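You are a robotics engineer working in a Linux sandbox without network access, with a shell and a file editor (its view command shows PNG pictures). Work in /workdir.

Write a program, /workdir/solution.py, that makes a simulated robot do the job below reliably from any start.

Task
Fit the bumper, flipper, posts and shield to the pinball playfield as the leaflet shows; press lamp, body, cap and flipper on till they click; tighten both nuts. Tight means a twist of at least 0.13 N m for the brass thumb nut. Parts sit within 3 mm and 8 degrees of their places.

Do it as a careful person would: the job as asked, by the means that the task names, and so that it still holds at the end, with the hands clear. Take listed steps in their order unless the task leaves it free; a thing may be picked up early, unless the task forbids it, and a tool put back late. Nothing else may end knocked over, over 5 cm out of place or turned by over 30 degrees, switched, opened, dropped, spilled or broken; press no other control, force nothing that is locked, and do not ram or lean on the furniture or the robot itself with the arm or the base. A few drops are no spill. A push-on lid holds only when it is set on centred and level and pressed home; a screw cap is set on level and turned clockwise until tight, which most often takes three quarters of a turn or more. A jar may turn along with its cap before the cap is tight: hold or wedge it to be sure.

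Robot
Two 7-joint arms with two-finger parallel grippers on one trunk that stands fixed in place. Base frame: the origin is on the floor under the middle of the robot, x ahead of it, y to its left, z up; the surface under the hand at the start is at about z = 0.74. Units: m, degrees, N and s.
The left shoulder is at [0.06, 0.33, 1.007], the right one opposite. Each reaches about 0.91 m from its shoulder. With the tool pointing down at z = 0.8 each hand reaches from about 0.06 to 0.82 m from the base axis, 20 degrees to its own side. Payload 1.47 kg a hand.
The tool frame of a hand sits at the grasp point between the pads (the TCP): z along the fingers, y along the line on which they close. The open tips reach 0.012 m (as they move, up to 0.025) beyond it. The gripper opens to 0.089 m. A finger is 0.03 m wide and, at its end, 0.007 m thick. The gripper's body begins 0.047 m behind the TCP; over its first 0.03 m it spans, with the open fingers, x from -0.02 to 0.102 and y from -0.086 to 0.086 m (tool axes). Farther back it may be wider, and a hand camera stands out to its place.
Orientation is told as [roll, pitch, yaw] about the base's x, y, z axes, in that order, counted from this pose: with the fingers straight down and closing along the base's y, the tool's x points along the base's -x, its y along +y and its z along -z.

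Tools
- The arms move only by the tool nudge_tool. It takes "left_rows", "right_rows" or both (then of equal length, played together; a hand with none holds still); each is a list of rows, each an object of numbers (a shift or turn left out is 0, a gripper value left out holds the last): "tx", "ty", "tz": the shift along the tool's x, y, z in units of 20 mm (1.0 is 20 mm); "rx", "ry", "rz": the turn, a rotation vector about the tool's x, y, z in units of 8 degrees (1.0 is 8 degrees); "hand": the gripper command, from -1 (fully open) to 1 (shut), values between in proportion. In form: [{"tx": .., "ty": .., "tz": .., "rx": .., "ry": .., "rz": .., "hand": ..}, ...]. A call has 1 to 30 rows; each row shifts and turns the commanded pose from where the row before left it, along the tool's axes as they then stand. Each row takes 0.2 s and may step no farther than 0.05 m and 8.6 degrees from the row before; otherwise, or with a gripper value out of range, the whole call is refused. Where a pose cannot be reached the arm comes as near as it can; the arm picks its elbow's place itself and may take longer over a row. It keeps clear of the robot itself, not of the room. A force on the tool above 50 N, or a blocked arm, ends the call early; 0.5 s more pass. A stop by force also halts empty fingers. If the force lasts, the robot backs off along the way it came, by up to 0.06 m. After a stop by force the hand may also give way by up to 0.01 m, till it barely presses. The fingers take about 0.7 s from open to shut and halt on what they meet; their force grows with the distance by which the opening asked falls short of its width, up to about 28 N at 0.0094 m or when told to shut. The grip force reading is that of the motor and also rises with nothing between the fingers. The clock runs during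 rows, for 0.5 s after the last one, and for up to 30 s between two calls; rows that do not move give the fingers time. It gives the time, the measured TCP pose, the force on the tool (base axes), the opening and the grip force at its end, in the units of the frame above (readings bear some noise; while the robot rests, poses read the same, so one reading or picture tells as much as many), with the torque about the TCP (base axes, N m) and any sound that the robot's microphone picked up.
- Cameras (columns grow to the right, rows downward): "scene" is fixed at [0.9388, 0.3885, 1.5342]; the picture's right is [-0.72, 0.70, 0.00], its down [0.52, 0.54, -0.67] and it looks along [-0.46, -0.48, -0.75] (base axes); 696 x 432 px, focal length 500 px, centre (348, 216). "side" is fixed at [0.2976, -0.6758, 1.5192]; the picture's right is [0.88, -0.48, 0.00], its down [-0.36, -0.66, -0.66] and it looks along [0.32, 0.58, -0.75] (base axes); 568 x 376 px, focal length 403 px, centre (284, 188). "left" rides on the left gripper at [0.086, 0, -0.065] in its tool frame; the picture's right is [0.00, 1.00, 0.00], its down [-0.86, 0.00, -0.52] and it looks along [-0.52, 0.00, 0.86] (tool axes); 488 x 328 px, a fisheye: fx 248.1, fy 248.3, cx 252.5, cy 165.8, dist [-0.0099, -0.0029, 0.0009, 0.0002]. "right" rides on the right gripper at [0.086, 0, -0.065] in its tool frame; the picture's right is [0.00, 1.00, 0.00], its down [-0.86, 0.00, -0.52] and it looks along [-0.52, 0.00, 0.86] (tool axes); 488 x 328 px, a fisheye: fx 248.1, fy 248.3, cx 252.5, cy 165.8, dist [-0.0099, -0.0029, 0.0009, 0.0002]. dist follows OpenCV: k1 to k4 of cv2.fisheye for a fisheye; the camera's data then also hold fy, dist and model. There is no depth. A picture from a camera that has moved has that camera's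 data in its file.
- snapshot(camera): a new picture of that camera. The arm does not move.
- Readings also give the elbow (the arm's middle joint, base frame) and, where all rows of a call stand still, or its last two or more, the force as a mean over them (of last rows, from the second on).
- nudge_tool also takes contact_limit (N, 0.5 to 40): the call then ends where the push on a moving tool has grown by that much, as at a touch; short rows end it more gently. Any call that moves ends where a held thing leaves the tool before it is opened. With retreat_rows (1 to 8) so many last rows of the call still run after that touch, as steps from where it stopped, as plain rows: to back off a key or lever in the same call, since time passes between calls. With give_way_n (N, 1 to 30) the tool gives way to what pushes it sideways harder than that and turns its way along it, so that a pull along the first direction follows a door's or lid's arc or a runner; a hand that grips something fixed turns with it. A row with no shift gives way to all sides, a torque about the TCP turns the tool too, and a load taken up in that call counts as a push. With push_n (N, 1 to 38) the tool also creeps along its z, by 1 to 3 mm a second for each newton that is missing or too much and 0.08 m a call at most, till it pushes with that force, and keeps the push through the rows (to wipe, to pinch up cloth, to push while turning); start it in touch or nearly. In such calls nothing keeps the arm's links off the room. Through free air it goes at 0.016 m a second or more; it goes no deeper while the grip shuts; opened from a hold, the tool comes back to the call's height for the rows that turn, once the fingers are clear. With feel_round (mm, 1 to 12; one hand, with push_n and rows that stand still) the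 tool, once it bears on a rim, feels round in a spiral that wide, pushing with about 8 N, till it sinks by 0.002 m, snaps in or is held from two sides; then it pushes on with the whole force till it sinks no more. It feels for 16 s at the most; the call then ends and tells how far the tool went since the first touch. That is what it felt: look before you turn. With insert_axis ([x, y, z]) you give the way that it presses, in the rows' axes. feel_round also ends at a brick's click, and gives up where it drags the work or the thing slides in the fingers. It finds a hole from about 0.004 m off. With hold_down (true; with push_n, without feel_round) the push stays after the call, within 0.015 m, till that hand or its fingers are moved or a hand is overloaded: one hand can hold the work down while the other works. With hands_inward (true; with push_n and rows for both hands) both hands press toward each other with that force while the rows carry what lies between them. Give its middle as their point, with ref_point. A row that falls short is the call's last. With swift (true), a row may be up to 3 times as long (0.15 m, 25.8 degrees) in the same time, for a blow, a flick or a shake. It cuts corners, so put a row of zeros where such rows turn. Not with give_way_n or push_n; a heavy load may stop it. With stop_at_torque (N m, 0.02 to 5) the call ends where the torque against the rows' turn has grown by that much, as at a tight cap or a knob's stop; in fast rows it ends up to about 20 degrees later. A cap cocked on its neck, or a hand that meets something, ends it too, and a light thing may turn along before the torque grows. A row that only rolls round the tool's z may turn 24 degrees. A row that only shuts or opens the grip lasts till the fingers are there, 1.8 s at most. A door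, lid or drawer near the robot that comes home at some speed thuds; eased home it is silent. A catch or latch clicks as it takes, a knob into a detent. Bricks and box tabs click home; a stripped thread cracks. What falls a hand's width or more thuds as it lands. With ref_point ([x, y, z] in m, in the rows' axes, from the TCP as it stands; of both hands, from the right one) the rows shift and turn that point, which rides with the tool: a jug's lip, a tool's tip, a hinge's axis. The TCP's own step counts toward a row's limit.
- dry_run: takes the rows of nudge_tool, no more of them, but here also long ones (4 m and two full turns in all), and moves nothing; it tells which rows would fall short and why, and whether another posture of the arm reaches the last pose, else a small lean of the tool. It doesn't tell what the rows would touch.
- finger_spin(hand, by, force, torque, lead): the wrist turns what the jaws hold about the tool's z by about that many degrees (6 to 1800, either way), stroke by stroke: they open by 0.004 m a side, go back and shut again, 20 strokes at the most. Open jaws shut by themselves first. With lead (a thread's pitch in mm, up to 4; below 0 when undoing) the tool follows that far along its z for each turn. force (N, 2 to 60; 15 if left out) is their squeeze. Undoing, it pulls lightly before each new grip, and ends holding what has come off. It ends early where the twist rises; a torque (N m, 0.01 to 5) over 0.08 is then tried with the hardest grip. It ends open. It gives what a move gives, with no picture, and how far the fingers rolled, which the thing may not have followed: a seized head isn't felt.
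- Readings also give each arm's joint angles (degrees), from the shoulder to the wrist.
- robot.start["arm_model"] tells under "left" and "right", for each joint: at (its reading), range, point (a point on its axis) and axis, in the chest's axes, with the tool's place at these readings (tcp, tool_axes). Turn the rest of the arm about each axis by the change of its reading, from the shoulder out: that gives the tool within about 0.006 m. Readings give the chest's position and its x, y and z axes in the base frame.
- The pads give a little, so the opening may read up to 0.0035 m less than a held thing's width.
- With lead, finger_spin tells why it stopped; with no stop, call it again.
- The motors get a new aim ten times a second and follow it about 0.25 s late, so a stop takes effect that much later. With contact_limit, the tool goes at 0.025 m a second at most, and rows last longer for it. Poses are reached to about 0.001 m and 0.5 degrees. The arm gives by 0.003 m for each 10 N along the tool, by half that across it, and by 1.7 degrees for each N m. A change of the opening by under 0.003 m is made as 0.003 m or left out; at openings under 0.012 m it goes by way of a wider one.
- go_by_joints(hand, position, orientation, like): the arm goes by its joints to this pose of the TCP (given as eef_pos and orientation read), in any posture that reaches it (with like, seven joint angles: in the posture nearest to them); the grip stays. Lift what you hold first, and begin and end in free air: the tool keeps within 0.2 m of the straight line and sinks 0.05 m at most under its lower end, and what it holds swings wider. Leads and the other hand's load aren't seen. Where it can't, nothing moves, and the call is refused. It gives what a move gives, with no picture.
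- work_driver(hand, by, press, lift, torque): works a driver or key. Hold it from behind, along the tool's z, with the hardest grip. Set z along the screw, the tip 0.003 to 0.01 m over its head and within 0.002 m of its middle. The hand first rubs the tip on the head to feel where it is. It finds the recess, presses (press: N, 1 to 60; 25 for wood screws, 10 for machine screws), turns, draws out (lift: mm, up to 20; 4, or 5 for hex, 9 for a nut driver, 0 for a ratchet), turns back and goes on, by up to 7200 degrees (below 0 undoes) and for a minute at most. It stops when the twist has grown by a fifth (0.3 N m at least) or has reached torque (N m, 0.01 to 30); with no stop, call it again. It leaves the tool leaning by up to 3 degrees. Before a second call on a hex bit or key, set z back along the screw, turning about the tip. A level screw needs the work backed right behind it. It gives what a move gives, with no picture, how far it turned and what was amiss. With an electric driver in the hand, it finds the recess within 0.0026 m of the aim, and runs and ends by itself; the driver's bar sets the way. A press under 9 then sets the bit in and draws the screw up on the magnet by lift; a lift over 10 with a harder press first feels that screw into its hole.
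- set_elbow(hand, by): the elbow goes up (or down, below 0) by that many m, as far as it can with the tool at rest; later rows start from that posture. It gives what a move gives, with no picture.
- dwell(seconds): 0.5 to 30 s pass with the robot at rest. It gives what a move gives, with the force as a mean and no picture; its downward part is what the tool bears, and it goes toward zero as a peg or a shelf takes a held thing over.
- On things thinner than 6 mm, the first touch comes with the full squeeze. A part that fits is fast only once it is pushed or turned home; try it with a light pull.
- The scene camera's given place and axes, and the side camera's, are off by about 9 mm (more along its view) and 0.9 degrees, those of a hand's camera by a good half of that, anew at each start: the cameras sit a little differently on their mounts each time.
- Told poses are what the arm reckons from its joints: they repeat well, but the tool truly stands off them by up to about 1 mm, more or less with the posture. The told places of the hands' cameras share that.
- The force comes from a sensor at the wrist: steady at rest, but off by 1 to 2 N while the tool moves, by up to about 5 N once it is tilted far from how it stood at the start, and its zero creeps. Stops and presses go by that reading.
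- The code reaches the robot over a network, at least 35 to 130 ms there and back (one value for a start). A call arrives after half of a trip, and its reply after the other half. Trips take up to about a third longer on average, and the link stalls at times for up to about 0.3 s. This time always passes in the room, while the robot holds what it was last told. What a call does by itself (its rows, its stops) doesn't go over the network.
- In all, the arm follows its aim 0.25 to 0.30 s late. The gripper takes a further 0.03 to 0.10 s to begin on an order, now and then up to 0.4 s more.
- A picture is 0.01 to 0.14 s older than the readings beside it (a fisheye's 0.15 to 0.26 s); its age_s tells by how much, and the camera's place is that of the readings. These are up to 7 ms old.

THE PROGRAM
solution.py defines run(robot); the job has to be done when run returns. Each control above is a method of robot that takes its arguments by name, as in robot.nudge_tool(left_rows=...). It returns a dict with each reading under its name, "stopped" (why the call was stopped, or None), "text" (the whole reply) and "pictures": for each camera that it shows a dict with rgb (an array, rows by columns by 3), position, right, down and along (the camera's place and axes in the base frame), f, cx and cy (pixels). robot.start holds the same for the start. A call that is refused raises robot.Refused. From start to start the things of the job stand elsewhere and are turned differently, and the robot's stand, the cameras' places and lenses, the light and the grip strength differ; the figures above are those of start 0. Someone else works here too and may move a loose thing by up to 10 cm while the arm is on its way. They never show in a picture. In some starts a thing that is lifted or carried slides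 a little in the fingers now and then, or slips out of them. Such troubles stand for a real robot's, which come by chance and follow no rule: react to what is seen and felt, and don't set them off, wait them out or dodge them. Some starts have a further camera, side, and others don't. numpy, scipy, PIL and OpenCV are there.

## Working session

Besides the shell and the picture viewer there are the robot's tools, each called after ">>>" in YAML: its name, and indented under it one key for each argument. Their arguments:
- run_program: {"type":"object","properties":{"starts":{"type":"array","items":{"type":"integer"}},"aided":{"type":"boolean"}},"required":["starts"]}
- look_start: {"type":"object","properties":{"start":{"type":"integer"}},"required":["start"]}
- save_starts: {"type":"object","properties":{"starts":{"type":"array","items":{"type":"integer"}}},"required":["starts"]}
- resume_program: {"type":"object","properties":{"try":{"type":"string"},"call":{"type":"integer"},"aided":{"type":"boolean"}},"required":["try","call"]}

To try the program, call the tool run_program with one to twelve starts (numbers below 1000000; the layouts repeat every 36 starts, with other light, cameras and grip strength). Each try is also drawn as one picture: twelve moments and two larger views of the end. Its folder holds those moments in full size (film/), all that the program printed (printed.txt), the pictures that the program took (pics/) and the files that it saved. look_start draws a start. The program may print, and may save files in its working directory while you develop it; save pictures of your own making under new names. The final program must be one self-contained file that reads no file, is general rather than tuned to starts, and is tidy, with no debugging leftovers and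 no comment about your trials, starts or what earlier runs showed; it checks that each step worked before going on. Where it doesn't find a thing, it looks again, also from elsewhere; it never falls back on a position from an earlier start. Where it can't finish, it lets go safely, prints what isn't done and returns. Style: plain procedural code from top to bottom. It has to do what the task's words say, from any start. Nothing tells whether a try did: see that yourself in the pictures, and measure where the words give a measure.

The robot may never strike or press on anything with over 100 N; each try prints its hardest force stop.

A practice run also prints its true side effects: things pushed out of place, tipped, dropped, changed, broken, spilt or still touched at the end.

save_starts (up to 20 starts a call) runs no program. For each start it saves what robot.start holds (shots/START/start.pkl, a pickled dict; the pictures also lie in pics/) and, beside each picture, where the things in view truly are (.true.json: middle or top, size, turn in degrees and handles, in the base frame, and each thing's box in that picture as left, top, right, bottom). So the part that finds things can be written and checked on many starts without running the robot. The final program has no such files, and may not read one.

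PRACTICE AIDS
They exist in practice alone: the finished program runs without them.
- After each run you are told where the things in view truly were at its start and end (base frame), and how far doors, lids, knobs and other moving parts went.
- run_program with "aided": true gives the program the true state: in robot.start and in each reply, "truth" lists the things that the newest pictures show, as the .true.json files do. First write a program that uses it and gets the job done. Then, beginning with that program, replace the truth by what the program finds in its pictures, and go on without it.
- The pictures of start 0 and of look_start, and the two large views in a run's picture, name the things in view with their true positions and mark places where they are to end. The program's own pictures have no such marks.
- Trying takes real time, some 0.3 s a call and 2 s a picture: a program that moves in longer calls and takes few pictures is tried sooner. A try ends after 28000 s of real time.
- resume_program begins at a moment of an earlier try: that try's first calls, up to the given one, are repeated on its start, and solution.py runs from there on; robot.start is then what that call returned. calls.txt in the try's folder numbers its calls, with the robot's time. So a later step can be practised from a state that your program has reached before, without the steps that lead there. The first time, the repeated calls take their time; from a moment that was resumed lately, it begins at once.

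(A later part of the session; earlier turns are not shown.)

```bash
cd /workdir && cat src/i_look.py src/k_run.py
```

```text
# ---------------------------------------------------------------- looking round

def find_board(job):
    """A first rough pose of the playfield, from the pictures at hand or else from over the table."""
    pictures = job.robot.start["pictures"]
    job.board, score = max((match_print(make_view(pictures[hand])) for hand in HANDS), key=lambda match: match[1])
    for arm, y in itertools.product(job.arms.values(), (0.1, 0.35)):
        pose = tool_pose((0.5, y * arm.side, HIGH_Z), 0, 31)
        if score < 0.35 and travel(job, arm, pose, make_relief(job)):
            job.board, score = max((job.board, score), match_print(look(job, arm)), key=lambda match: match[1])
    note("board", score) #dev
    return score > 0.25


def calibrate(job, arm):
    """Finds where a hand's camera truly sits by viewing the print from several sides; gives the views."""
    centre = job.board[:3, 3]
    outward = unit((centre - arm.shoulder) * (1, 1, 0))
    relief = make_relief(job)
    views = []
    for tilts, spins, distance in (((5, 15, 25, 35), (-90, 0, 90), 0.13), ((35, 45, 55), (90, 0, -90), 0.15)):
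        poses = np.array([tool_pose(centre, heading(outward), tilt) @ shift(z=-distance) for tilt in tilts])
        pose = poses[solve_joints(arm, frame(0.02 * outward) @ poses)[1].argmax()]
        views += [look(job, arm) for spin in spins if travel(job, arm, pose @ turn("z", spin), relief)]
    tracks = [locate_print(view, job.board) for view in views]
    good = [(view, track) for view, track in zip(views, tracks) if track.share > 0.4]
    if len(good) >= 3:
        arm.mount, board = fit_mount(*zip(*good))
        job.board = upright(*board[:3, 3], heading(board[:, 0]))
    note("calib", arm.name, len(good), untwist(arm.mount).round(1)) #dev
    return [mounted(view, arm.mount) for view in views]


def sweep_table(job, arm, aside=0.0):
    """Views of the table round the playfield, as far as it lies on an arm's side."""
    relief = make_relief(job)
    lanes = [y for y in job.board[1, 3] + aside + np.array((-0.32, -0.11, 0.11, 0.32)) if y * arm.side > 0]
    poses = [tool_pose((0.42, y, 0.93), 0, 31) for y in lanes]
    poses += [tool_pose((0.66, y, 0.93), 0, 40) for y in lanes[::-1]]
    return [look(job, arm) for pose in poses if travel(job, arm, pose, relief)]


def survey(job):
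    """Calibrates both cameras and maps the table with all that lies on it."""
    views = []
    for arm in job.arms.values():
        set_opening(job, arm, 0)
        views += calibrate(job, arm) + sweep_table(job, arm)
    for view in views: keep(job, "survey", view) #dev
    job.home = job.board[:2, 3]
    job.leaflets = find_leaflets(job, views)
    job.table = find_table(job, views)
    for name in KINDS:
        doubtful = accept(job, spot_parts(job, views, name, False), caution=1.0 if name == "ring" else 0.0)
        accept(job, look_closer(job, name, [middle_of(part) for part in doubtful], False))
    job.clutter = find_clutter(job, views)


def peer(job, arm, relief, way):
    """A view from as far along a way as leaves the hand room for a small part under it."""
    tools = np.array([frame(share * way) @ arm.aim for share in (0, 0.4, 0.7, 1)])
    usable = np.isfinite(efforts(arm, relief, shift(z=-0.035) @ tools, hand_points(0.0)))
    glide(job, arm, tools[np.flatnonzero(usable).max(initial=0)])
    view = look(job, arm)
    glide(job, arm, tools[0])
    return view


def look_at(job, point, name):
    """Close slanting views of a point where a part may be, from two sides on which nothing hides it."""
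    relief = make_relief(job)
    angles = np.array(list(itertools.product(range(0, 360, 30), (-12, 3, 20, 35, 50))))
    tools = np.array([tool_pose(point, *pair) for pair in angles]) @ frame(-apply(CAMERA_IN_TOOL, (0, -0.04, 0.22)))
    rays = unit(apply(tools, CAMERA_IN_TOOL[None, :3, 3]) - point)
    room = margin(relief, point + rays * np.arange(0.03, 0.2, 0.003)[:, None])
    extra = angles[:, 1] / 40 + 6 * rays[:, 0, 2] + 8 / (1 + room)
    views = []
    for _ in range(2):
        arm, tool = easiest(job, relief, tools, 0.0, extra)
        if arm is not None and travel(job, arm, tool, relief):
            if gap_now(job, arm) > 0.002:
                set_opening(job, arm, 0)
            views.append(look(job, arm))
            keep(job, "close", views[-1]) #dev
            apart = np.linalg.norm(rays[:, 0] - unit(views[-1].pose[:3, 3] - point), axis=1)
            extra = extra - 4 * np.minimum(apart, 0.9)
            if off_board(job.board, point) < 0:
                follow_board(job, views[-1])
            if KINDS[name].size < 0.025:
                views.append(peer(job, arm, relief, 0.085 * unit(point - views[-1].pose[:3, 3])))
                keep(job, "peer", views[-1]) #dev
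    return views


def look_closer(job, name, places, astray=True):
    """Looks for the missing parts of a kind at some places in turn; gives the sights that stay doubtful.

    What shows far from the place counts for less.
    """
    doubtful = []
    for place in places[:3]:
        sights = spot_parts(job, look_at(job, place, name), name, astray) if missing(job, name) else []
        for part in sights:
            part.score *= np.interp(np.linalg.norm((middle_of(part) - place)[:2]), (0.08, 0.16), (1.0, 0.6))
        doubtful = accept(job, doubtful + sights, caution=0.15)
    return doubtful


def find_again(job, name, places):
    """Looks for missing parts first where they may be and then all over the table."""
    doubtful = look_closer(job, name, places)
    doubtful += look_closer(job, name, [middle_of(part) for part in doubtful[:1]])
    for aside in (0.0, -0.07):
        if missing(job, name):
            views = []
            for arm in job.arms.values():
                set_opening(job, arm, 0)
                views += sweep_table(job, arm, aside)
            for view in views: keep(job, "again", view) #dev
            likely = accept(job, spot_parts(job, views, name, True), caution=1.0)
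            doubtful = accept(job, doubtful + look_closer(job, name, [middle_of(part) for part in likely]))


def forget(job, part):
    job.parts = [other for other in job.parts if other is not part]


def move_board(job, pose):
    job.board = pose
    for step in job.steps:
        if step.part:
            step.part.pose = pose @ step.seat


def follow_board(job, view):
    """Brings the playfield's pose up to date from a view; False if too little of its print shows."""
    view = SimpleNamespace(**{**vars(view), "clear": view.clear.copy()})
    held = job.arms[view.hand].held
    covers = [part_points(step.part) for step in job.steps if step.part]
    for points in covers + ([apply(view.tool @ held.in_hand, SHAPES[held.name].points)] if held else []):
        cv2.fillConvexPoly(view.clear, cv2.convexHull(np.int32(project(view, points).round())), 0)
    reaches, slack = (8, 5, 3, 2), (4, 4, 0.3, 0.05, 0.05, 1.5)
    track = track_print(view, job.board, reaches, slack)
    for near in (job.board, None):
        if track.share < 0.4:
            track = max(track, track_print(view, match_print(view, near)[0], reaches, slack), key=lambda fit: fit.count)
    note("   board", track.count, round(track.share, 2), untwist(inverse(job.board) @ track.pose).round(1)) #dev
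    jumped = np.linalg.norm((track.pose - job.board)[:2, 3]) > 0.015
    seen = track.count > 25 and track.share > (0.5 if jumped else 0.3)
    if seen:
        move_board(job, upright(*track.pose[:3, 3], heading(track.pose[:, 0])))
    return seen


def look_over_board(job, arm):
    """A view from a hand that hovers over the playfield, whose pose it brings up to date; None if that isn't seen.

    Where the fingers hide the print, the hand draws back for a look at it.
    """
    hover, view = arm.aim, look(job, arm)
    if follow_board(job, view):
        return view
    ahead = unit(hover[:2, 0] + hover[:2, 2])
    tools = np.array([shift(*-back * ahead) @ raised(hover) for back in (0, 0.05, 0.1, 0.14)])
    usable = np.isfinite(efforts(arm, make_relief(job), tools, hand_points(FULL_OPENING)))
    glide(job, arm, tools[0])
    glide(job, arm, tools[np.flatnonzero(usable).max(initial=0)])
    seen = follow_board(job, look(job, arm))
    for pose in (tools[0], hover)[:1 + seen]:
        glide(job, arm, pose)
    return look(job, arm) if seen else None


def on_seat(job, step, views, felt):
    """Whether some views show a step's part on its pin; the ring may lean in its holes.

    A faint sight will do for what is yet to click, and for the thin spring if it was felt to go on.
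    """
    seat = job.board @ step.seat
    others = [(PINS, job.board)] + [(SHAPES[other.name], other.part.pose) for other in job.steps if other.done]
    pivot = frame(seat[:3, 3]) @ shift(z=0.008) @ frame(rotation=seat[:3, :3])
    score = 0.0
    for height, lean in itertools.product(np.arange(0, 1.2 * step.drop + MM, 1.5 * MM), (0, 7, -7)):
        if views and (lean == 0 or step.name == "ring"):
            pose = shift(z=height) @ pivot @ turn("x", lean) @ inverse(pivot) @ seat
            shape = screened(SHAPES[step.name], pose, others)
            _, pose = fit_shape(views, shape, pose, (0.5, 0.5, 0.5, 1, 1, 1.5), pose)
            score = max(score, likeness(views, shape, pose))
    note("   seated", round(score, 2), true_offset(job, step.name, seat, seat)) #dev
    return score > (0.06 if step.click or felt and step.name == "spring" else 0.21)


# ---------------------------------------------------------------- the job

GOES = 14


def move_part(job, step, plan):
    """Takes a part to its pin or to a better place on the table, and then sees where it has got to."""
    arm, part = plan.arm, plan.part
    taken = take(job, plan)
    placed = taken and plan.direct and set_on(job, plan, step)
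    if not placed and (plan.direct or not gripping(job, arm)):
        note("   MISS", taken, gap_now(job, arm)) #dev
        job.misses.append((plan.goal if holding(job, arm) else plan.start) @ plan.hold.tool)
    if placed and step.name == "nut":
        screw(job, arm, (job.board @ step.seat)[:3, 3], 30, 1.5 * MM, 3)
    if not placed and gripping(job, arm):
        set_down(job, plan)
    let_go(job, arm)
    forget(job, part)
    place = apply(arm.aim, (0, 0, 0.02))
    lift_to(job, arm, min(arm.aim[2, 3] + 0.05, CARRY_Z))
    views = [look(job, arm)] if placed else []
    seated = placed and follow_board(job, views[0]) and on_seat(job, step, views, placed) or job.clicked
    if placed: keep(job, "post", views[0], part) #dev
    lift_to(job, arm, CARRY_Z)
    part.pose = job.board @ step.seat
    if taken and not seated and np.linalg.norm((place - middle_of(part))[:2]) < 0.05:
        seated = on_seat(job, step, look_at(job, middle_of(part), part.name), placed)
    if seated:
        job.parts.append(part)
        step.part, step.done = part, job.clicked or not step.drop
    else:
        find_again(job, step.name, [np.r_[place[:2], TABLE_Z + 0.02]])


def carry_out(job, step):
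    """Does one step of the leaflet, starting anew from what is seen when a go fails; False if it can't be done."""
    job.clicked, job.misses = False, []
    if not loose_parts(job, step.name):
        find_again(job, step.name, [])
    for go in range(GOES):
        parts = loose_parts(job, step.name)
        if step.done or not (step.part or parts):
            break
        if step.part:
            lost = [] if (press_home if step.click else tighten)(job, step) else [step.part]
        else:
            plan = plan_step(job, step, parts)
            note_plan(job, step, plan) #dev
            lost = [] if plan else parts
            if plan:
                move_part(job, step, plan)
            elif go:
                slide_board(job, plan_slide(job, parts[0]))
        for part in lost:
            step.part = None
            forget(job, part)
            find_again(job, step.name, [middle_of(part)])
    return step.done


def run(robot):
    arms = {hand: make_arm(robot.start, hand) for hand in HANDS}
    job = SimpleNamespace(robot=robot, state=robot.start, settled=False, clicked=False, arms=arms,
                          steps=leaflet_steps(), board=None, home=None, parts=[], misses=[], leaflets=[],
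                          table=np.ones(plane_grid(WORK_LOW, WORK_HIGH, MAP_STEP).shape[:2], np.uint8),
                          clutter=np.zeros((0, 3)))
    begin_dev(job) #dev
    for arm in arms.values():
        arm.aim = tool_now(job, arm)
    if find_board(job):
        survey(job)
        for step in job.steps:
            checkpoint(job) #dev
            if not carry_out(job, step):
                note("FAILED", step.name); continue #dev
                break
        for arm in arms.values():
            travel(job, arm, park_pose(arm), make_relief(job))
    undone = [step.name for step in job.steps if not step.done]
    print("Not done: " + ", ".join(undone) if undone else "All parts are fitted.")
    end_dev(job) #dev
```

```bash
cd /workdir && cat src/j_hand.py
```

```text
# ---------------------------------------------------------------- touching and pushing

GRIP_PUSH = 20
MOST_PUSH = 41


def sink_to(job, arm, pose, heights):
    """Comes down over a pose by stages, each of which makes up for the sideways miss of the one before."""
    miss = np.zeros(2)
    for height in heights:
        if not glide(job, arm, shift(*-miss, height) @ pose, step=0.01):
            miss += 0.7 * (tool_now(job, arm) - pose)[:2, 3]
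    return shift(*-miss) @ pose


def touch_down(job, arm, z):
    """Lowers the tool slowly toward a height; gives the reason if it was stopped."""
    return glide(job, arm, shift(z=z - arm.aim[2, 3]) @ arm.aim, 0.002, contact_limit=3)


def lift_to(job, arm, z):
    """Raises the tool to a height, also if what it holds slips on the way."""
    for _ in range(3):
        if z > arm.aim[2, 3] + MM:
            glide(job, arm, shift(z=z - arm.aim[2, 3]) @ arm.aim)


def compliance(job, arm):
    """How far the tool gives way for each newton on it, by its own spring and by those of the joints."""
    (tool,), (places,), (axes,) = forward(arm, reading(job, arm, "joint angles")[None])
    levers = np.cross(axes, tool[:3, 3] - places)
    return (levers.T @ levers + 0.15 * (np.eye(3) + np.outer(tool[:3, 2], tool[:3, 2]))) * MM


def bear_down(job, arm, rest, push, over=None):
    """One step toward pushing straight down with a force, if asked over a place; gives the push.

    The rest is the force that is read in free air.
    """
    change = 0.9 * compliance(job, arm) @ (reading(job, arm, "force") - rest - push * UP)
    if over is not None:
        change[:2] += 0.7 * (over - reading(job, arm, "eef_pos")[:2])
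    glide(job, arm, frame(change) @ arm.aim, 0.002)
    return (reading(job, arm, "force") - rest)[2]


def press(job, arm, over, most):
    """Pushes down over a place, ever harder and at last with a small circling, until there is a click.

    False if nothing clicked or stood against the push.
    """
    start, rest, pushes = tool_now(job, arm), reading(job, arm, "force"), [0.0]
    eased = arm.aim
    circling = list(arc((0, 0), 2 * MM, 6)[0]) * (most == MOST_PUSH)
    for aside in [0.0] * int(most / 4 + 1) + circling:
        if job.clicked or np.linalg.norm((tool_now(job, arm) - start)[:3, 3]) > 4.5 * MM:
            break
        pushes.append(bear_down(job, arm, rest, min(pushes[-1] + 5, most), over + aside))
        st(job, arm, "push") #dev
    note("   pressed", round(max(pushes)), job.clicked) #dev
    glide(job, arm, eased, 0.003)
    st(job, arm, "eased") #dev
    return job.clicked or max(pushes) > 6


# ---------------------------------------------------------------- taking and setting down

def holding(job, arm):
    """Whether the part that was taken fills the fingers as it should."""
    return gripping(job, arm) and abs(gap_now(job, arm) - arm.held.hold.width) < 0.004


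def take(job, plan):
    """Picks a part up as planned; False if it isn't there or doesn't stay in the fingers as it should."""
    arm, part, hold = plan.arm, plan.part, plan.hold
    above = raised(plan.start @ hold.tool)
    set_opening(job, arm, hold.opening)
    if not travel(job, arm, above, plan.relief):
        return False
    glide(job, arm, shift(z=0.045) @ plan.start @ hold.tool)
    view = look(job, arm)
    score, part.pose = sight([view], part.name, [plan.start], 0.008, 0.001)
    note("   resight", round(score, 2), untwist(inverse(plan.start) @ part.pose).round(1)) #dev
    keep(job, "pre", view, part) #dev
    if score > KINDS[part.name].least + (-0.1 if hold.rough or job.misses else 0.1):
        thin = np.ptp(part_points(part)[:, 2]) < 6 * MM
        tool = shift(z=-1.2 * MM * thin) @ part.pose @ hold.tool
        glide(job, arm, sink_to(job, arm, tool, (0.03,)), 0.004, contact_limit=5)
        if job.state["stopped"]: st(job, arm, "down") #dev
        set_opening(job, arm, 0)
        part.hold, part.in_hand, part.down = hold, inverse(tool_now(job, arm)) @ part.pose, -arm.aim[2, :3]
        part.in_hand[1, 3] -= apply(part.in_hand, hold.point)[1]
        arm.held = part
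        if not (gripping(job, arm) if hold.rough else holding(job, arm)):
            st(job, arm, "grip") #dev
            let_go(job, arm)
    lift_to(job, arm, above[2, 3])
    return holding(job, arm)


def let_go(job, arm):
    if gripping(job, arm):
        set_opening(job, arm, gap_now(job, arm) + arm.held.hold.opening - arm.held.hold.width)
    arm.held = None


def set_down(job, plan):
    """Lowers the held part to the table until it touches, where planned or else where it was taken."""
    arm, tool = plan.arm, plan.goal @ plan.hold.tool
    lift_to(job, arm, CARRY_Z)
    if plan.direct or not travel(job, arm, raised(tool), plan.relief):
        job.misses += [tool] * (not plan.direct)
        tool = plan.start @ plan.hold.tool
        if not travel(job, arm, raised(tool), plan.relief) and gripping(job, arm):
            glide(job, arm, raised(tool))
    if gripping(job, arm):
        glide(job, arm, shift(z=0.04) @ tool)
    for _ in range(2):
        if gripping(job, arm):
            touch_down(job, arm, tool[2, 3] - (0.002 if plan.gap else 0.008))
    st(job, arm, "set down") #dev


def see_in_hand(arm, view, disturbed):
    """Finds how the held part sits in the fingers and gives the fit's score.

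    It may have slid down between them or have turned, the more likely so if it has touched something.
    """
    part, shape = arm.held, SHAPES[arm.held.name]
    mounted(view, arm.mount, fingers=False)
    pose = view.tool @ part.in_hand
    about = upright(*apply(pose, part.hold.point), heading(view.tool[:, 1]) + 90)
    long = KINDS[part.name].period > 0
    pitches = (0, 4, -4, 8, -8, 12, -12)[:7 if disturbed else 3]
    turns = itertools.product((0,), pitches, (0, 3, -3)) if long else [(0, 0, 0)]
    ways = ((-UP, 9), (UP, 4), (view.tool[:3, :3] @ part.down, 4))
    slides = np.vstack([(0, 0, 0)] + [np.outer(np.arange(1.5, most, 0.5), way) for way, most in ways]) * MM
    lengths = np.linalg.norm(slides, axis=1) / MM
    guesses = []
    for angles in turns:
        guess = about @ twist((0, 0, 0, *angles)) @ inverse(about) @ pose
        doubts = 0.04 * (lengths > 0) + 0.01 * lengths + (0.004 if disturbed else 0.012) * np.linalg.norm(angles)
        scores = edge_scores(view, shape, guess, slides) - doubts
        guesses.append((scores.max(), doubts[scores.argmax()], frame(slides[scores.argmax()]), guess))
    slack = (1, 0.6, 0.4, 1, 2, 2) if long else (0.5, 0.3, 0.3, 0.3, 0.5, 0.3)
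    fits = [(doubt, *fit_shape([view], shape, slide @ guess, slack, slide @ about))
            for _, doubt, slide, guess in guesses[:1] + sorted(guesses[1:], key=lambda guess: -guess[0])[:3]]
    _, score, fitted = max(fits, key=lambda fit: fit[1] - fit[0])
    job = JOB #dev
    note("   inhand", round(score, 2), untwist(inverse(about) @ fitted @ inverse(pose) @ about).round(1), true_offset(job, part.name, pose, about)) #dev
    part.pose, part.in_hand = fitted, inverse(view.tool) @ fitted
    keep(job, "hov", view, part, nominal=pose, about=about) #dev
    return score


def feel_way(job, arm, rest):
    """Frees a held part that has caught on its pin: by a light push, or else by feeling round."""
    caught = tool_now(job, arm)[2, 3]
    for push in (4, 6):
        bear_down(job, arm, rest, push)
    st(job, arm, "shove") #dev
    if tool_now(job, arm)[2, 3] > caught - 2 * MM and not job.clicked:
        nudge(job, arm, [{}] * 3, push_n=6, feel_round=3, insert_axis=(-UP @ arm.aim[:3, :3]).tolist())
        st(job, arm, "feel") #dev
    for _ in range(5):
        if np.linalg.norm(reading(job, arm, "force") - rest) > 1.2:
            bear_down(job, arm, rest, 0.3)
    arm.aim = tool_now(job, arm)


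def thread_on(job, arm, step, tool):
    """Lowers the held part along its pin toward the tool pose at its seat; False if it stays caught."""
    sink_to(job, arm, tool, step.rise + np.array((0.007, 0.003)))
    enough = step.drop + np.clip((step.rise - step.drop) / 3, 1.6 * MM, 3 * MM)
    rest = reading(job, arm, "force")
    for felt in range(3):
        if felt:
            feel_way(job, arm, rest)
        touch_down(job, arm, tool[2, 3] + max(step.drop - 0.001, 0) - 0.002)
        st(job, arm, "touch") #dev
        left = (tool_now(job, arm) - tool)[:3, 3]
        if job.clicked or not holding(job, arm) or left[2] < enough:
            return job.clicked or holding(job, arm) and np.linalg.norm(left[:2]) < 7.5 * MM
    return False


def set_on(job, plan, step):
    """Brings the held part over its pin, threads it on and presses it if it has to click; False if it isn't on."""
    arm, part = plan.arm, plan.part
    seat = shift(z=-step.drop) @ inverse(job.board) @ plan.goal
    if not travel(job, arm, raised(plan.goal @ plan.hold.tool), plan.relief):
        return False
    for attempt in range(3):
        hover = shift(z=max(step.rise + 0.01, 0.025)) @ job.board @ seat @ inverse(part.in_hand)
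        glide(job, arm, hover)
        view = look_over_board(job, arm)
        if not view or not holding(job, arm):
            return False
        score = see_in_hand(arm, view, attempt > 0)
        if score < 0.8 * KINDS[part.name].least:
            return False
        on = thread_on(job, arm, step, job.board @ seat @ inverse(part.in_hand))
        if on and step.click:
            on = press(job, arm, tool_now(job, arm)[:2, 3], GRIP_PUSH)
        elif on and KINDS[part.name].period:
            on = see_in_hand(arm, look(job, arm), True) > 0.5 * score and tilt_of(part.pose) < 10
        if on or not gripping(job, arm):
            return on
        lift_to(job, arm, hover[2, 3])
    return False


# ---------------------------------------------------------------- working on the playfield with the empty hand

NUT_PITCH = 0.85 * MM
NUT_TORQUES = (0.08, 0.2, 0.3, 0.3)


def come_over(job, arm, tool, opening):
    """Brings the empty hand over a tool pose at the playfield; gives that pose after a fresh look, or None."""
    local = inverse(job.board) @ tool
    if not travel(job, arm, raised(tool), make_relief(job)):
        return None
    set_opening(job, arm, opening)
    glide(job, arm, shift(z=0.03) @ tool)
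    look_over_board(job, arm)
    return job.board @ local


def slide_board(job, pose):
    """Slides the playfield to a pose, holding it across its two long studs."""
    move, opening = pose @ inverse(job.board), 0.076
    studs = apply(job.board, lifted(np.array(STUDS_MM[1:]) * MM))
    choices = np.array(list(itertools.product((0.008, 0.014, 0.02), (90, 270), (0, 10, 20, 30, 40))))
    tools = np.array([tool_pose(studs.mean(0) + height * UP, heading(studs[1] - studs[0]) + azimuth, tilt)
                      for height, azimuth, tilt in choices]) @ shift(z=0.004 - tip_reach(0.05))
    tools[:, 2, 3] += 0.015 * tools[:, 2, 0]
    arm, tool = easiest(job, make_relief(job), tools, opening, choices @ (200, 0, 0.05))
    tool = come_over(job, arm, tool, opening) if arm and np.linalg.norm(move[:3, 3]) > 0.01 else None
    if tool is not None:
        if not glide(job, arm, tool, 0.004, contact_limit=5):
            set_opening(job, arm, 0)
            glide(job, arm, move @ tool, 0.003, contact_limit=15)
            st(job, arm, "slid") #dev
            move_board(job, shift(*(arm.aim - tool)[:2, 3]) @ job.board)
            set_opening(job, arm, opening)
        lift_to(job, arm, CARRY_Z)
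        follow_board(job, look(job, arm))


def press_home(job, step):
    """Presses a part on its pin with the fingertips till it clicks; False if they don't find it there."""
    opening = 0.036 if step.name == "body" else 0.0
    top = apply(step.part.pose, (0, 0, SHAPES[step.name].points[:, 2].max() + MM))
    angles = np.array(list(itertools.product(range(0, 360, 15), (0, 12, 24, 36))))
    tools = np.array([tool_pose(top, azimuth, tilt) @ shift(0.0145 * (tilt > 0), 0, -tip_reach(opening))
                      for azimuth, tilt in angles])
    arm, tool = easiest(job, make_relief(job, step.part), shift(z=0.005) @ tools, opening,
                        angles[:, 1] / 6 + failed_before(job, tools) / 3)
    tool = arm and come_over(job, arm, shift(z=-0.005) @ tool, opening)
    if tool is None:
        return False
    job.misses.append(tool)
    sink_to(job, arm, tool, (0.014, 0.009))
    there = touch_down(job, arm, tool[2, 3] - 0.005) and tool_now(job, arm)[2, 3] - tool[2, 3] < 0.003
    st(job, arm, "top") #dev
    if there:
        press(job, arm, tool[:2, 3], MOST_PUSH)
    lift_to(job, arm, CARRY_Z)
    step.done = job.clicked
    return there or job.clicked


def screwed(pose, axis, angle, depth=0.0):
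    """A pose turned clockwise round an upright axis and lowered."""
    return frame(axis) @ upright(0, 0, -depth, -angle) @ frame(-axis) @ pose


def screw(job, arm, axis, angle, depth, pace, **options):
    """Turns the hand clockwise round an upright axis, by a pace a row, while it sinks; gives the angle that it went."""
    count = min(int(abs(angle) / pace - 1e-6) + 1, 30)
    row = rows_between(arm.aim, screwed(arm.aim, axis, angle / count, depth / count), 1, 90)
    aim = screwed(arm.aim, axis, angle, depth)
    stopped = nudge(job, arm, row * count, swift=bool(abs(angle) / count > 8.5), **options)
    arm.aim = tool_now(job, arm) if stopped else aim
    return angle - (heading(arm.aim[:, 1]) - heading(aim[:, 1]) + 60) % 360 + 60


def plan_strokes(job, nut):
    """The arm, the hold, the first tool pose and the angle for long and upright strokes on a nut, or None."""
    relief, best = make_relief(job, nut), None
    for hold, arm in itertools.product(holds_of(nut), job.arms.values()):
        least = hold.cost + (180 - tilt_of(hold.tool)) / 5
        if best and least + 1.5 > best.cost:
            continue
        tools = np.array([screwed(nut.pose @ hold.tool, nut.pose[:3, 3], yaw) for yaw in range(0, 360, 8)])
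        costs = efforts(arm, relief, tools, hand_points(hold.width, hold.opening))
        for count in (30, 24, 18, 12, 8, 4):
            worst = least + 40 / count + maximum_filter1d(costs, count + 1, mode="wrap") / 2
            if worst.min() < (best.cost if best else np.inf):
                best = SimpleNamespace(cost=worst.min(), arm=arm, hold=hold, tool=tools[worst.argmin() - count // 2],
                                       angle=8 * count)
    return best


def tighten(job, step):
    """Runs a nut down its stud stroke by stroke and twists it tight; False if the fingers don't find it there."""
    plan = plan_strokes(job, step.part)
    run = step.drop - 0.7 * MM
    top = plan and come_over(job, plan.arm, shift(z=run) @ plan.tool, plan.hold.opening)
    if top is None:
        return False
    arm, axis = plan.arm, step.part.pose[:3, 3]
    pace = 80 / max(180 - tilt_of(top), 4)
    note("   strokes", arm.name, plan.angle, round(180 - tilt_of(top)), plan.hold.opening) #dev
    depth = reached = 0.0
    torques, there = list(NUT_TORQUES), True
    glide(job, arm, top, 0.004, contact_limit=5)
    while there and torques and depth < 1.5 * step.drop:
        home_in(job, arm, screwed(top, axis, 0, min(depth, run)))
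        set_opening(job, arm, 0)
        there = abs(gap_now(job, arm) - plan.hold.width) < 0.003
        if reached:
            stroke = screw(job, arm, axis, min(plan.angle, 45), 0.0, min(pace, 3), stop_at_torque=torques[0])
        else:
            sink = plan.angle / 360 * NUT_PITCH
            stroke = screw(job, arm, axis, plan.angle, sink * (depth < step.drop),
                           pace if depth + sink < 0.8 * step.drop else min(pace, 8), stop_at_torque=torques[0])
            depth += max(stroke, min(plan.angle, 60)) / 360 * NUT_PITCH
        st(job, arm, f"stroke {depth / NUT_PITCH:.2f} {stroke:.0f} {torques[0]}") #dev
        if job.state["stopped"] and depth > 0.6 * step.drop:
            reached = torques.pop(0)
        elif reached >= NUT_TORQUES[1]:
            torques.pop(0)
        else:
            reached, torques = 0.0, list(NUT_TORQUES)
        set_opening(job, arm, plan.hold.opening)
        if torques:
            screw(job, arm, axis, -stroke, 0.0, min(2 * pace, 20))
    note(f"   tight {reached} turns {depth / NUT_PITCH:.2f}") #dev
    lift_to(job, arm, CARRY_Z)
    step.done = there and reached >= NUT_TORQUES[1]
    return there
```

```bash
cd /workdir && cat src/f_find.py
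```

```text
# ---------------------------------------------------------------- colours

# Ranges of hue, saturation and brightness; a paint may have two.
PAINTS = {
    "wood": [(24, 40, 0.17, 0.56, 70, 300)],
    "yellow": [(41, 66, 0.15, 2, 60, 300)],
    "amber": [(23, 37, 0.56, 2, 110, 300)],
    "orange": [(14, 30, 0.56, 2, 90, 300), (14, 25.5, 0.15, 2, 140, 300)],
    "brass": [(30, 64, 0.56, 2, 30, 300), (39, 64, 0.15, 2, 60, 300)],
    "red": [(-20, 13, 0.25, 2, 40, 300)],
    "green": [(95, 175, 0.2, 2, 20, 300)],
    "blue": [(200, 245, 0.15, 2, 40, 300)],
    "white": [(-99, 400, -1, 0.2, 70, 300)],
    "dark": [(-99, 400, -1, 2, -20, 110)],
}


def paint_map(view, paint):
    """How well each pixel matches a paint, from 0 to 1; steel is what is paler than the wood round it."""
    if paint not in view.paints:
        smooth = cv2.GaussianBlur(view.rgb, (0, 0), 0.8)
        hue, saturation, brightness = cv2.split(cv2.cvtColor(smooth, cv2.COLOR_RGB2HSV))
        if paint == "steel":
            match = within(saturation / wood_level(view, saturation), -1, 0.68, 0.25)
            match = cv2.morphologyEx(match, cv2.MORPH_TOPHAT, np.ones((45, 45)))
        else:
            hue = (hue + 60) % 360 - 60
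            match = np.max([within(hue, *limits[:2], 3) * within(saturation, *limits[2:4], 0.08)
                            * within(brightness, *limits[4:], 20) for limits in PAINTS[paint]], 0)
        view.paints[paint] = np.uint8(255 * match)
    return view.paints[paint] / np.float32(255)


def within(values, low, high, softness):
    return np.clip(np.minimum(values - low, high - values) / softness + 0.5, 0, 1)


def wood_level(view, values):
    """What an image's values are on the bare table round each pixel."""
    wood = paint_map(view, "wood") + 1e-4

    def spread(image):
        small = cv2.resize(image, None, fx=0.125, fy=0.125, interpolation=cv2.INTER_AREA)
        return cv2.resize(cv2.GaussianBlur(small, (0, 0), 4), image.shape[::-1]) + 0.02 * image.mean()

    return spread(values * wood) / spread(wood) + 1e-3


def against_wood(view):
    """The logarithm of each pixel's colour over that of the bare table round it."""
    return np.dstack([np.log(channel / wood_level(view, channel)) for channel in cv2.split(view.rgb + 8)])


def shown_facets(view, shape, pose, stride):
    """Every so many of a placed shape's facets that a view shows, with their pixels and their shares of the area."""
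    eye = apply(inverse(pose), view.pose[:3, 3])
    areas = (np.cross(shape.widths, shape.lengths) * unit(eye - shape.centres)).sum(1)
    facets = np.flatnonzero(areas[:len(shape.paints)] > 0)[::stride]
    facets = facets[~hidden(shape, shape.centres[facets], eye)]
    return facets, project(view, apply(pose, shape.centres[facets])), areas[facets] / (areas[facets].sum() + 1e-12)


def paint_share(view, shape, pose):
    """The share of a placed shape's visible surface that shows its own paint."""
    facets, pixels, shares = shown_facets(view, shape, pose, 3)
    return shares @ sum(sample(paint_map(view, paint), pixels) * (shape.paints[facets] == paint)
                        for paint in set(shape.paints))


def evenness(view, shape, pose):
    """How alike in colour those facets of a placed shape are that face the same way; 1 is best."""
    facets, pixels, shares = shown_facets(view, shape, pose, 1)
    colours, normals, paints = sample(view.rgb, pixels), shape.normals[facets], shape.paints[facets]
    differences = np.linalg.norm(colours[:, None] - colours, axis=2)
    mates = (normals @ normals.T > 0.995) * (paints[:, None] == paints) * (1 - np.eye(len(facets))) * shares
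    spread = shares @ ((differences * mates).sum(1) / (mates.sum(1) + 1e-12)) / (shares @ mates.any(1) + 1e-12)
    return max(1 - spread / (shares @ differences @ shares + 20), 0.1)


# ---------------------------------------------------------------- the table as a map

MAP_STEP = 0.003


def to_cells(points):
    return (np.asarray(points)[..., :2] - WORK_LOW) / MAP_STEP


def shadow(view, points, z):
    """The map cells at a height that lie behind the hull of some points in a view."""
    eye = view.pose[:3, 3]
    cast = eye + (points - eye) * ((eye[2] - z) / np.maximum(eye[2] - points[:, 2:], 0.01))
    return cv2.convexHull(np.int32(to_cells(cast).round()))


def mosaic(job, views, images, height=0.0, screens=None):
    """The views' images of the table blended onto a level map, and where it is seen well enough.

    What the screens cover is left out.
    """
    grid = plane_grid(WORK_LOW, WORK_HIGH, MAP_STEP, TABLE_Z + height)
    screens = screens_of(job) + [part_points(part) for part in job.parts] if screens is None else screens
    total, weights = 0.0, 1e-9
    for view, image in zip(views, images):
        pixels = project(view, grid)
        rays = view.pose[:3, 3] - grid
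        weight = np.float32((sample(view.clear, pixels) > 0.99) * (0.3 * rays[..., 2] / (rays ** 2).sum(-1)) ** 3)
        weight *= sample(job.table, to_cells(grid - rays * height / rays[..., 2:]))
        for points in screens:
            cv2.fillConvexPoly(weight, shadow(view, points, TABLE_Z + height), 0)
        weight = cv2.erode(weight, np.ones((3, 3)))
        total = total + sample(np.atleast_3d(image), pixels) * weight[..., None]
        weights = weights + weight
    seen = weights > 0.005
    return np.squeeze(total * (seen / weights)[..., None]), seen


def peaks(values, spacing, count, least):
    """The places of a map's highest peaks."""
    values, found = values.copy(), []
    while len(found) < count and values.max() > least:
        cell = cv2.minMaxLoc(values)[3]
        found.append(WORK_LOW + np.array(cell) * MAP_STEP)
        cv2.circle(values, cell, int(spacing / MAP_STEP), 0, -1)
    return found


def find_leaflets(job, views):
    """The poses of the leaflets' lower edges, with x leading away from the robot."""
    paper, _ = mosaic(job, views, (paint_map(view, "white") - paint_map(view, "wood") for view in views))
    half = int(0.26 / MAP_STEP) * MAP_STEP
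    cells = plane_grid((-half, -half), (half + MAP_STEP / 2,) * 2, MAP_STEP)
    yaws, scores = np.arange(-40, 41, 2), []
    for yaw in yaws:
        x, y, _ = np.moveaxis(apply(turn("z", -yaw), cells), -1, 0)
        inside, beside = abs(y) < 0.21, abs(abs(y) - 0.225) < 0.015
        strips = ((abs(x - 0.008) < 0.008) & inside, (abs(x + 0.008) < 0.008) & inside, (abs(x - 0.01) < 0.01) & beside)
        kernel = sum(share * strip / strip.sum() for share, strip in zip((0.5, -0.4, -0.1), strips))
        scores.append(cv2.filter2D(paper, -1, kernel, borderType=cv2.BORDER_CONSTANT))
    best_yaw = yaws[np.argmax(scores, 0)]
    leaflets = []
    for place in peaks(np.max(scores, 0), 0.4, 3, 0.4):
        pose = upright(*place, TABLE_Z, sample(np.float32(best_yaw), to_cells(place)))
        near = [view for y in (-0.21, 0.21) for view in best_views(views, apply(pose, (0, y, 0)), 0.04, 3)]
        poses = [pose @ turn("z", yaw) @ LEAFLET_SLOPE for yaw in np.arange(-5, 5.1, 0.5)]
        leaflets.append(search_shape(near, LEAFLET, poses, 0.018, 0.0015)[0][1] @ inverse(LEAFLET_SLOPE))
    return leaflets


def screens_of(job):
    """The corners of the playfield's plate, of its two rails and of the leaflets."""
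    x, y = BOARD_HALF + 0.002
    rails = [((end * x, -y, -BOARD_TOP), (end * (x - 0.016), y, 0)) for end in (-1, 1)]
    boxes = [apply(job.board, box_points(*box, 1)) for box in [((-x, -y, -0.013), (x, y, 0))] + rails]
    wedge = [(x, y, z) for y in (-0.213, 0.213) for x, z in ((-0.004, 0), (0.135, 0.267), (0.195, 0))]
    return boxes + [apply(leaflet, wedge) for leaflet in job.leaflets]


def off_board(board, points):
    """How far points lie outside the playfield's outline; below zero inside it."""
    return (abs(apply(inverse(board), points)[..., :2]) - BOARD_HALF).max(-1)


def find_table(job, views):
    """The map cells of the table top round the playfield."""
    wood, _ = mosaic(job, views, (paint_map(view, "wood") for view in views))
    wood = cv2.morphologyEx(np.uint8(wood > 0.3), cv2.MORPH_OPEN, np.ones((7, 7)))
    outline = max(cv2.findContours(wood, cv2.RETR_EXTERNAL, cv2.CHAIN_APPROX_SIMPLE)[0], key=cv2.contourArea)
    table = cv2.fillConvexPoly(0 * wood, cv2.convexHull(outline), 1)
    x, y, _ = np.moveaxis(plane_grid(WORK_LOW, WORK_HIGH, MAP_STEP), -1, 0)
    return table * (abs(y - job.board[1, 3]) < PATCH_HALF) * (x < 1.0)


# ---------------------------------------------------------------- finding the parts

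def part_kind(count, paint, middle, size, tilts, fallen, period, least):
    """How a part is found.

    Its paint shows over a size round its middle. It is laid out at one of the tilts and may fall to the others.
    It looks the same after a turn by the period (0: round), and a sight scores at least so much.
    """
    return SimpleNamespace(count=count, paint=paint, middle=np.array(middle) * MM, size=size * MM,
                           tilts=tilts, fallen=fallen, period=period, least=least)


KINDS = {
    "cap": part_kind(1, "red", (0, 0, 16), 56, (0,), (180,), 0, 0.4),
    "skirt": part_kind(1, "yellow", (0, 0, 7), 54, (0,), (180, 131), 0, 0.4),
    "shield": part_kind(1, "orange", (0, 0, 3), 56, (0,), (180,), 360, 0.4),
    "body": part_kind(1, "steel", (0, 0, 24), 48, (0,), (55, 90, 180), 0, 0.4),
    "flipper": part_kind(1, "steel", (22, 0, 20), 30, (0,), (90, -90, 180), 360, 0.4),
    "post": part_kind(3, "green", (0, 0, 15), 17, (0,), (90, 180), 0, 0.2),
    "nut": part_kind(2, "brass", (0, 0, 10), 20, (0,), (90, 180), 0, 0.25),
    "lamp": part_kind(1, "amber", (0, 0, 17), 14, (90,), (), 0, 0.2),
    "ring": part_kind(1, "steel", (0, 0, 42), 56, (57, 36, 0), (180,), 180, 0.2),
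    "spring": part_kind(1, "steel", (0, 0, 5), 22, (0,), (90,), 0, 0.2),
}
REST_HEIGHT = 0.018


def resting(name, place, yaw, tilt, height=0.0):
    """The pose of a part that lies with its middle over a place, on something of that height."""
    pose = turn("z", yaw) @ turn("x", tilt)
    middle = apply(pose, KINDS[name].middle)
    return shift(*place[:2] - middle[:2], TABLE_Z + height - apply(pose, SHAPES[name].points)[:, 2].min()) @ pose


def rest_poses(name, place, tilt, height, step=15):
    yaws = range(0, 360 if tilt % 180 else max(KINDS[name].period, 1), step)
    return [resting(name, place, yaw, tilt, height) for yaw in yaws]


def best_views(views, point, radius, count, screens=()):
    """The views that show a spot best."""
    rim = point + lifted(arc((0, 0), radius, 12)[0])

    def worth(view):
        ray = view.pose[:3, 3] - point
        shown = sample(view.clear, project(view, rim))
        for points in screens:
            hull = shadow(view, points, point[2])
            shown = shown * [cv2.pointPolygonTest(hull, tuple(cell), False) < 0 for cell in to_cells(rim)]
        return shown.mean() ** 4 * max(ray[2], 0) ** 0.5 / np.linalg.norm(ray) ** 1.5

    rated = sorted(((worth(view), view) for view in views), key=lambda item: -item[0])
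    return [view for value, view in rated[:count] if value >= 0.4 * rated[0][0]]


def likeness(views, shape, pose, weight=0.8):
    """How much the views look like a shape at a pose, from its edges and, by a weight, its paint."""
    return np.mean([edge_scores(view, shape, pose)[0] * (1 - weight * (1 - paint_share(view, shape, pose)))
                    for view in views])


def fit_part(views, name, pose, slack):
    """Refines a loose part's pose; gives (likeness, pose), with the x axis level where the part is round."""
    about = upright(*apply(pose, KINDS[name].middle), heading(pose[:, 0]))
    _, pose = fit_shape(views, SHAPES[name], pose, slack, about)
    if KINDS[name].period == 0 and abs(pose[2, 2]) < 0.99:
        pose = pose @ turn("z", heading(pose[2, :2]) - 90)
    return likeness(views, SHAPES[name], pose, 0.3 if name == "ring" else 0.8), pose


def ranked(views, name, fits):
    """Some fits, as (score, pose), with the best first; small round parts are told apart by their shading too."""
    def merit(fit):
        return fit[0] * np.mean([evenness(view, SHAPES[name], fit[1]) for view in views])

    return sorted(fits, key=merit if name in ("nut", "post") and len(fits) > 1 else lambda fit: fit[0], reverse=True)


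def sight(views, name, poses, span, step):
    """The best fit of a resting part near some poses, as (likeness, pose)."""
    spin = 10 if KINDS[name].period or abs(poses[0][2, 2]) < 0.9 else 0.1
    slack = (4, 4, 0.1, 2 if name == "ring" else 0.1, 0.1, spin)
    rough = ranked(views, name, search_shape(views[:2], SHAPES[name], poses, span, step))[:4]
    return ranked(views, name, [fit_part(views, name, pose, slack) for _, pose in rough])[0]


def leaned(views, name, rest):
    """The best fit of a part that leans on something beside a resting pose; it scores only if the lean is plain."""
    shape, pose = SHAPES[name], rest
    for size in (1.0, 0.5):
        about = upright(*apply(pose, KINDS[name].middle), heading(pose[:, 0]))
        changes = itertools.product((0,), (0,), (-3, 0, 3, 6, 9), (-10, 0, 10), (-10, 0, 10), (0,))
        leans = [about @ twist(size * np.array(change)) @ inverse(about) @ pose for change in changes]
        _, pose = search_shape(views, shape, leans, 0.006 * size, 0.001)[0]
        score, pose = fit_part(views, name, pose, (3, 3, 3, 6, 6, 6))
    heights, before = (apply(placed, shape.points)[:, 2] for placed in (pose, rest))
    plain = heights.min() > before.min() - 2.5 * MM and abs(heights - before).max() > 4 * MM
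    return (score - 0.07) * plain, pose


def part_points(part):
    return apply(part.pose, SHAPES[part.name].points)


def find_kind(job, views, name, height, astray):
    """Sights of a kind of part that lies at a height over the table.

    One that is astray may lie any way up, and so it counts for less if it is seen from one side only.
    """
    kind = KINDS[name]
    thin = name == "ring"
    level = apply(resting(name, np.zeros(2), 0, kind.tilts[0], height), kind.middle)[2]
    screens = screens_of(job)[3 * (height == BOARD_TOP):]
    paint, _ = mosaic(job, views, (paint_map(view, kind.paint) for view in views), level - TABLE_Z,
                      screens + [part_points(part) for part in job.parts])
    if height == BOARD_TOP:
        paint *= off_board(job.board, plane_grid(WORK_LOW, WORK_HIGH, MAP_STEP)) < 0
    paint = cv2.morphologyEx(paint, cv2.MORPH_TOPHAT, np.ones((7 if thin else int(kind.size / MAP_STEP) + 3,) * 2))
    width = 0.35 * kind.size / MAP_STEP
    blobs = cv2.GaussianBlur(paint, (0, 0), width) - 0.8 * cv2.GaussianBlur(paint, (0, 0), 2.2 * width)
    found = []
    for place in peaks(blobs, max(0.6 * kind.size, 0.025), kind.count + 7, max(0.005, 0.15 * blobs.max())):
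        span = 0.036 if thin else 0.002 + 0.35 * kind.size + 0.004 * astray
        if any(score > 0.33 and np.linalg.norm(apply(pose, kind.middle)[:2] - place) < span for score, pose in found):
            continue
        near = best_views(views, np.r_[place, level], 0.5 * kind.size, 3, screens)
        stereo = np.ptp(unit([view.pose[:3, 3] - (*place, level) for view in near]), axis=0).max() > 0.15
        fits = [sight(near, name, rest_poses(name, place, tilt, height), span, min(0.002, span / 9))
                for tilt in kind.tilts + kind.fallen * astray]
        best = max(score for score, _ in fits)
        if stereo and (astray or thin) and 0.04 < best < 0.6:
            fits += [leaned(near, name, pose) for score, pose in fits if score > 0.4 * best]
        score, pose = ranked(near, name, fits)[0]
        found.append((score * (0.6 if astray and not stereo else 1.0), pose))
        if sum(score > 0.5 for score, _ in found) >= missing(job, name) + 2 * (kind.count > 1):
            break
    return found


def middle_of(part):
    return apply(part.pose, KINDS[part.name].middle)


def overlapping(part, others):
    """Whether a part would share its place with one of the others."""
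    points = part_points(part)[::5]
    return any((KDTree(part_points(other)).query(points)[0] < 0.004).mean() > 0.25 for other in others)


def pierces(board, part):
    """Whether a part would have to pass through the playfield's plate."""
    points = part_points(part)
    return ((off_board(board, points) < -0.003) & (abs(points[:, 2] - board[2, 3] + 0.008) < 0.004)).any()


def spot_parts(job, views, name, astray):
    """What may be the missing parts of a kind in some views; each has a score and a doubt.

    The doubt comes from earlier misses there, and from the playfield's print, whose lines may look like a part's.
    """
    heights = {REST_HEIGHT * (name == "shield"), *(0.0, BOARD_TOP) * astray} if views else ()
    sights = [SimpleNamespace(name=name, pose=pose, score=score)
              for height in heights for score, pose in find_kind(job, views, name, height, astray) if score > 0.07]
    for part in sights:
        part.doubt = 0.12 * sum(np.linalg.norm(miss[:2, 3] - middle_of(part)[:2]) < 0.03 for miss in job.misses)
        part.doubt += 0.15 * (off_board(job.board, middle_of(part)) < 0)
    return [part for part in sights if not pierces(job.board, part)]


def accept(job, sights, caution=0.0):
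    """Adds the sights that are sure enough to the known parts, while any are missing; gives the others, best first."""
    doubtful = []
    for part in sorted(sights, key=lambda part: part.doubt - part.score):
        if not missing(job, part.name) or overlapping(part, job.parts):
            continue
        if part.score > KINDS[part.name].least + (caution and caution + part.doubt):
            job.parts.append(part)
            job.clutter = beside(part, job.clutter, 0.008)
            note("   found", part.name, round(part.score, 2), middle_of(part), round(tilt_of(part.pose)), true_offset(job, part.name, part.pose, part.pose) if len(job.clutter) else "") #dev
        elif not overlapping(part, doubtful):
            doubtful.append(part)
            if len(doubtful) < 3: note("   doubt", part.name, round(part.score, 2), middle_of(part), round(tilt_of(part.pose))) #dev
    return doubtful


def beside(part, points, distance):
    """Those of some points that lie below a part or, as seen from above, at least a distance from it."""
    own = part_points(part)
    return points[(KDTree(own[:, :2]).query(points[:, :2])[0] > distance) | (points[:, 2] < own[:, 2].min() - 0.004)]


def missing(job, name):
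    return KINDS[name].count - sum(part.name == name for part in job.parts)


def find_clutter(job, views):
    """Points over whatever else lies on the table."""
    ratios, _ = mosaic(job, views, map(against_wood, views), 0.015)
    grid = plane_grid(WORK_LOW, WORK_HIGH, MAP_STEP, TABLE_Z + 0.019)
    odd = np.uint8((abs(ratios.mean(-1)) + 1.5 * np.ptp(ratios, axis=-1) > 0.27) & (off_board(job.board, grid) > 0.016))
    odd = cv2.morphologyEx(cv2.morphologyEx(odd, cv2.MORPH_CLOSE, np.ones((3, 3))), cv2.MORPH_OPEN, np.ones((4, 4)))
    for outline in cv2.findContours(odd, cv2.RETR_EXTERNAL, cv2.CHAIN_APPROX_SIMPLE)[0]:
        if min(cv2.minAreaRect(outline)[1]) * MAP_STEP < 0.06:
            mirrored = np.int32(np.round(2 * np.array(cv2.minEnclosingCircle(outline)[0]))) - outline
            cv2.fillConvexPoly(odd, cv2.convexHull(np.r_[outline, mirrored]), 1)
    points = grid[odd > 0]
    for part in job.parts:
        points = beside(part, points, 0.003)
    for shield in (part for part in job.parts if part.name == "shield"):
        rest = shield.pose[:3, 3] + plane_grid((-0.014, -0.014), (0.015, 0.015), 2 * MM, -0.008).reshape(-1, 3)
        points = np.vstack([points[np.linalg.norm(points - shield.pose[:3, 3], axis=1) > 0.055], rest])
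    return points
```

```bash
cd /workdir && cat t41.py t36.py t68.py; cat br.sh; ls runs | tail -14; ls runs/026_start140 runs/026_start169 runs/026_start184 | head -60
```

```text
from dev import *
def desc(pl):
    if pl is None: return 'NONE'
    f=lambda a:f"az{heading(a[:,0]):.0f} t{np.degrees(np.arcsin(a[2,0])):.0f} r{np.degrees(np.arcsin(a[2,1])):.0f}"
    return f"{'direct' if pl.direct else 'rough' if pl.hold.rough else 'stage'} {pl.arm.name[0]} c{pl.cost:.1f} w{pl.hold.width*1e3:.0f}/{pl.hold.opening*1e3:.0f} skew{(heading(pl.start[:,0])-heading((pl.start@pl.hold.tool)[:,1])+45)%90-45:.0f} {f(pl.start@pl.hold.tool)} -> {f(pl.goal@pl.hold.tool)} tilt {tilt_of(pl.goal):.0f}"
if __name__=='__main__':
  for a in sys.argv[1:]:
    run,name=a.split(':'); job,step=offline(run,name); t=time.time()
    print(a,desc(plan_step(job,step,loose_parts(job,name))),f'{time.time()-t:.0f}s',flush=True)
from dev import *
ims=[]
for a in sys.argv[1:]:
    run,name=a.split(':'); job,step=offline(run,name); r=make_relief(job)[0]
    im=cv2.applyColorMap(np.uint8(np.clip(((r-0.74)/0.27).clip(0)**0.5,0,1)*255),cv2.COLORMAP_VIRIDIS)
    px=lambda p:tuple(np.int32((np.array(p[:2])-WORK_LOW)/MM).tolist())
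    for p in loose_parts(job,name): cv2.circle(im,px(middle_of(p)),50,(0,0,255),2)
    for arm in job.arms.values(): cv2.circle(im,px(arm.shoulder),750,(255,255,255),1)
    im=im[150:1350,200:900][::-1,::-1].transpose(1,0,2); im=cv2.resize(im,None,fx=.5,fy=.5,interpolation=cv2.INTER_AREA); label(im,a); ims.append(im)
mont(ims,2)
from replay import *
run=sys.argv[1]
job,step=offline(run); vs=[load(f) for f in sorted(glob.glob(f'runs/{run}/*_survey.pkl'))]
table=job.table; job.table=np.ones_like(table); parts=job.parts; job.parts=[]
rgb,_=mosaic(job,vs,(v.rgb for v in vs)); wood,_=mosaic(job,vs,(paint_map(v,'wood') for v in vs))
job.parts=parts; rel=cv2.resize(make_relief(job)[0],table.shape[::-1],interpolation=cv2.INTER_NEAREST)
print([untwist(l).round() for l in job.leaflets])
g=lambda a:cv2.cvtColor(np.uint8(np.clip(a,0,1)*255),cv2.COLOR_GRAY2BGR)
mont([np.uint8(rgb.clip(0,255))[...,::-1],g(wood),g(table),g(np.sqrt((rel-0.7399)/0.1))],4,0.9)
for v in vs[6:10]:
    h=cv2.cvtColor(v.rgb,cv2.COLOR_RGB2HSV)[100:180,100:400].reshape(-1,3); print(v.hand,np.median(h,0))
# brief: the unusual lines of some runs
for d in "$@"; do echo "== $(basename $d)"; awk '/^[a-z]+ (left|right|NO) (direct|STAGE|PLAN)/{h=$0; p=0; if($0~/STAGE|NO PLAN/){print; p=1}; go=1; next} go && /MISS|refused|posture|found|doubt|FAILED|END|   grip|   down|!!|   top|   feel|strokes|tight/ && !/torque grew/ {if(!p && $0!~/END/){print h; p=1}; print} !go && /doubt|refused|posture|!!/ && !/ring/{print}' $d/log.txt | sed -E "s/ +/ /g; s/\['touch'\]/T/g; s/ \[\]//; s/\[ /[/g; s/ \]/]/g; s/; the commanded pose.*//; s/\['the (left|right) tool went.*//" | cut -c1-130 | head -${N:-40}; done
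025_start95
025_start98
026_start104
026_start121
026_start140
026_start146
026_start151
026_start158
026_start163
026_start169
026_start172
026_start175
026_start178
026_start184
runs/026_start140:
001__survey.pkl
002__survey.pkl
003__survey.pkl
004__survey.pkl
005__survey.pkl
006__survey.pkl
007__survey.pkl
008__survey.pkl
009__survey.pkl
010__survey.pkl
011__survey.pkl
012__survey.pkl
013__survey.pkl
014__survey.pkl
015__survey.pkl
016__survey.pkl
017__survey.pkl
018__survey.pkl
019__survey.pkl
020__survey.pkl
021__close.pkl
022__close.pkl
023_spring_pre.pkl
024_spring_hov.pkl
025_spring_post.pkl
026_skirt_pre.pkl
027_skirt_hov.pkl
028_skirt_post.pkl
029_ring_pre.pkl
030_ring_hov.pkl
031_ring_hov.pkl
032_ring_post.pkl
033_lamp_pre.pkl
034_lamp_hov.pkl
035_lamp_post.pkl
036__close.pkl
037__close.pkl
038__close.pkl
039__close.pkl
040__close.pkl
041__close.pkl
042__close.pkl
043__close.pkl
044__close.pkl
045__close.pkl
046__close.pkl
047__close.pkl
048__close.pkl
049__close.pkl
050__close.pkl
051__close.pkl
052__close.pkl
053__close.pkl
054__close.pkl
055__close.pkl
056__close.pkl
057__close.pkl
058__close.pkl
059__close.pkl
```

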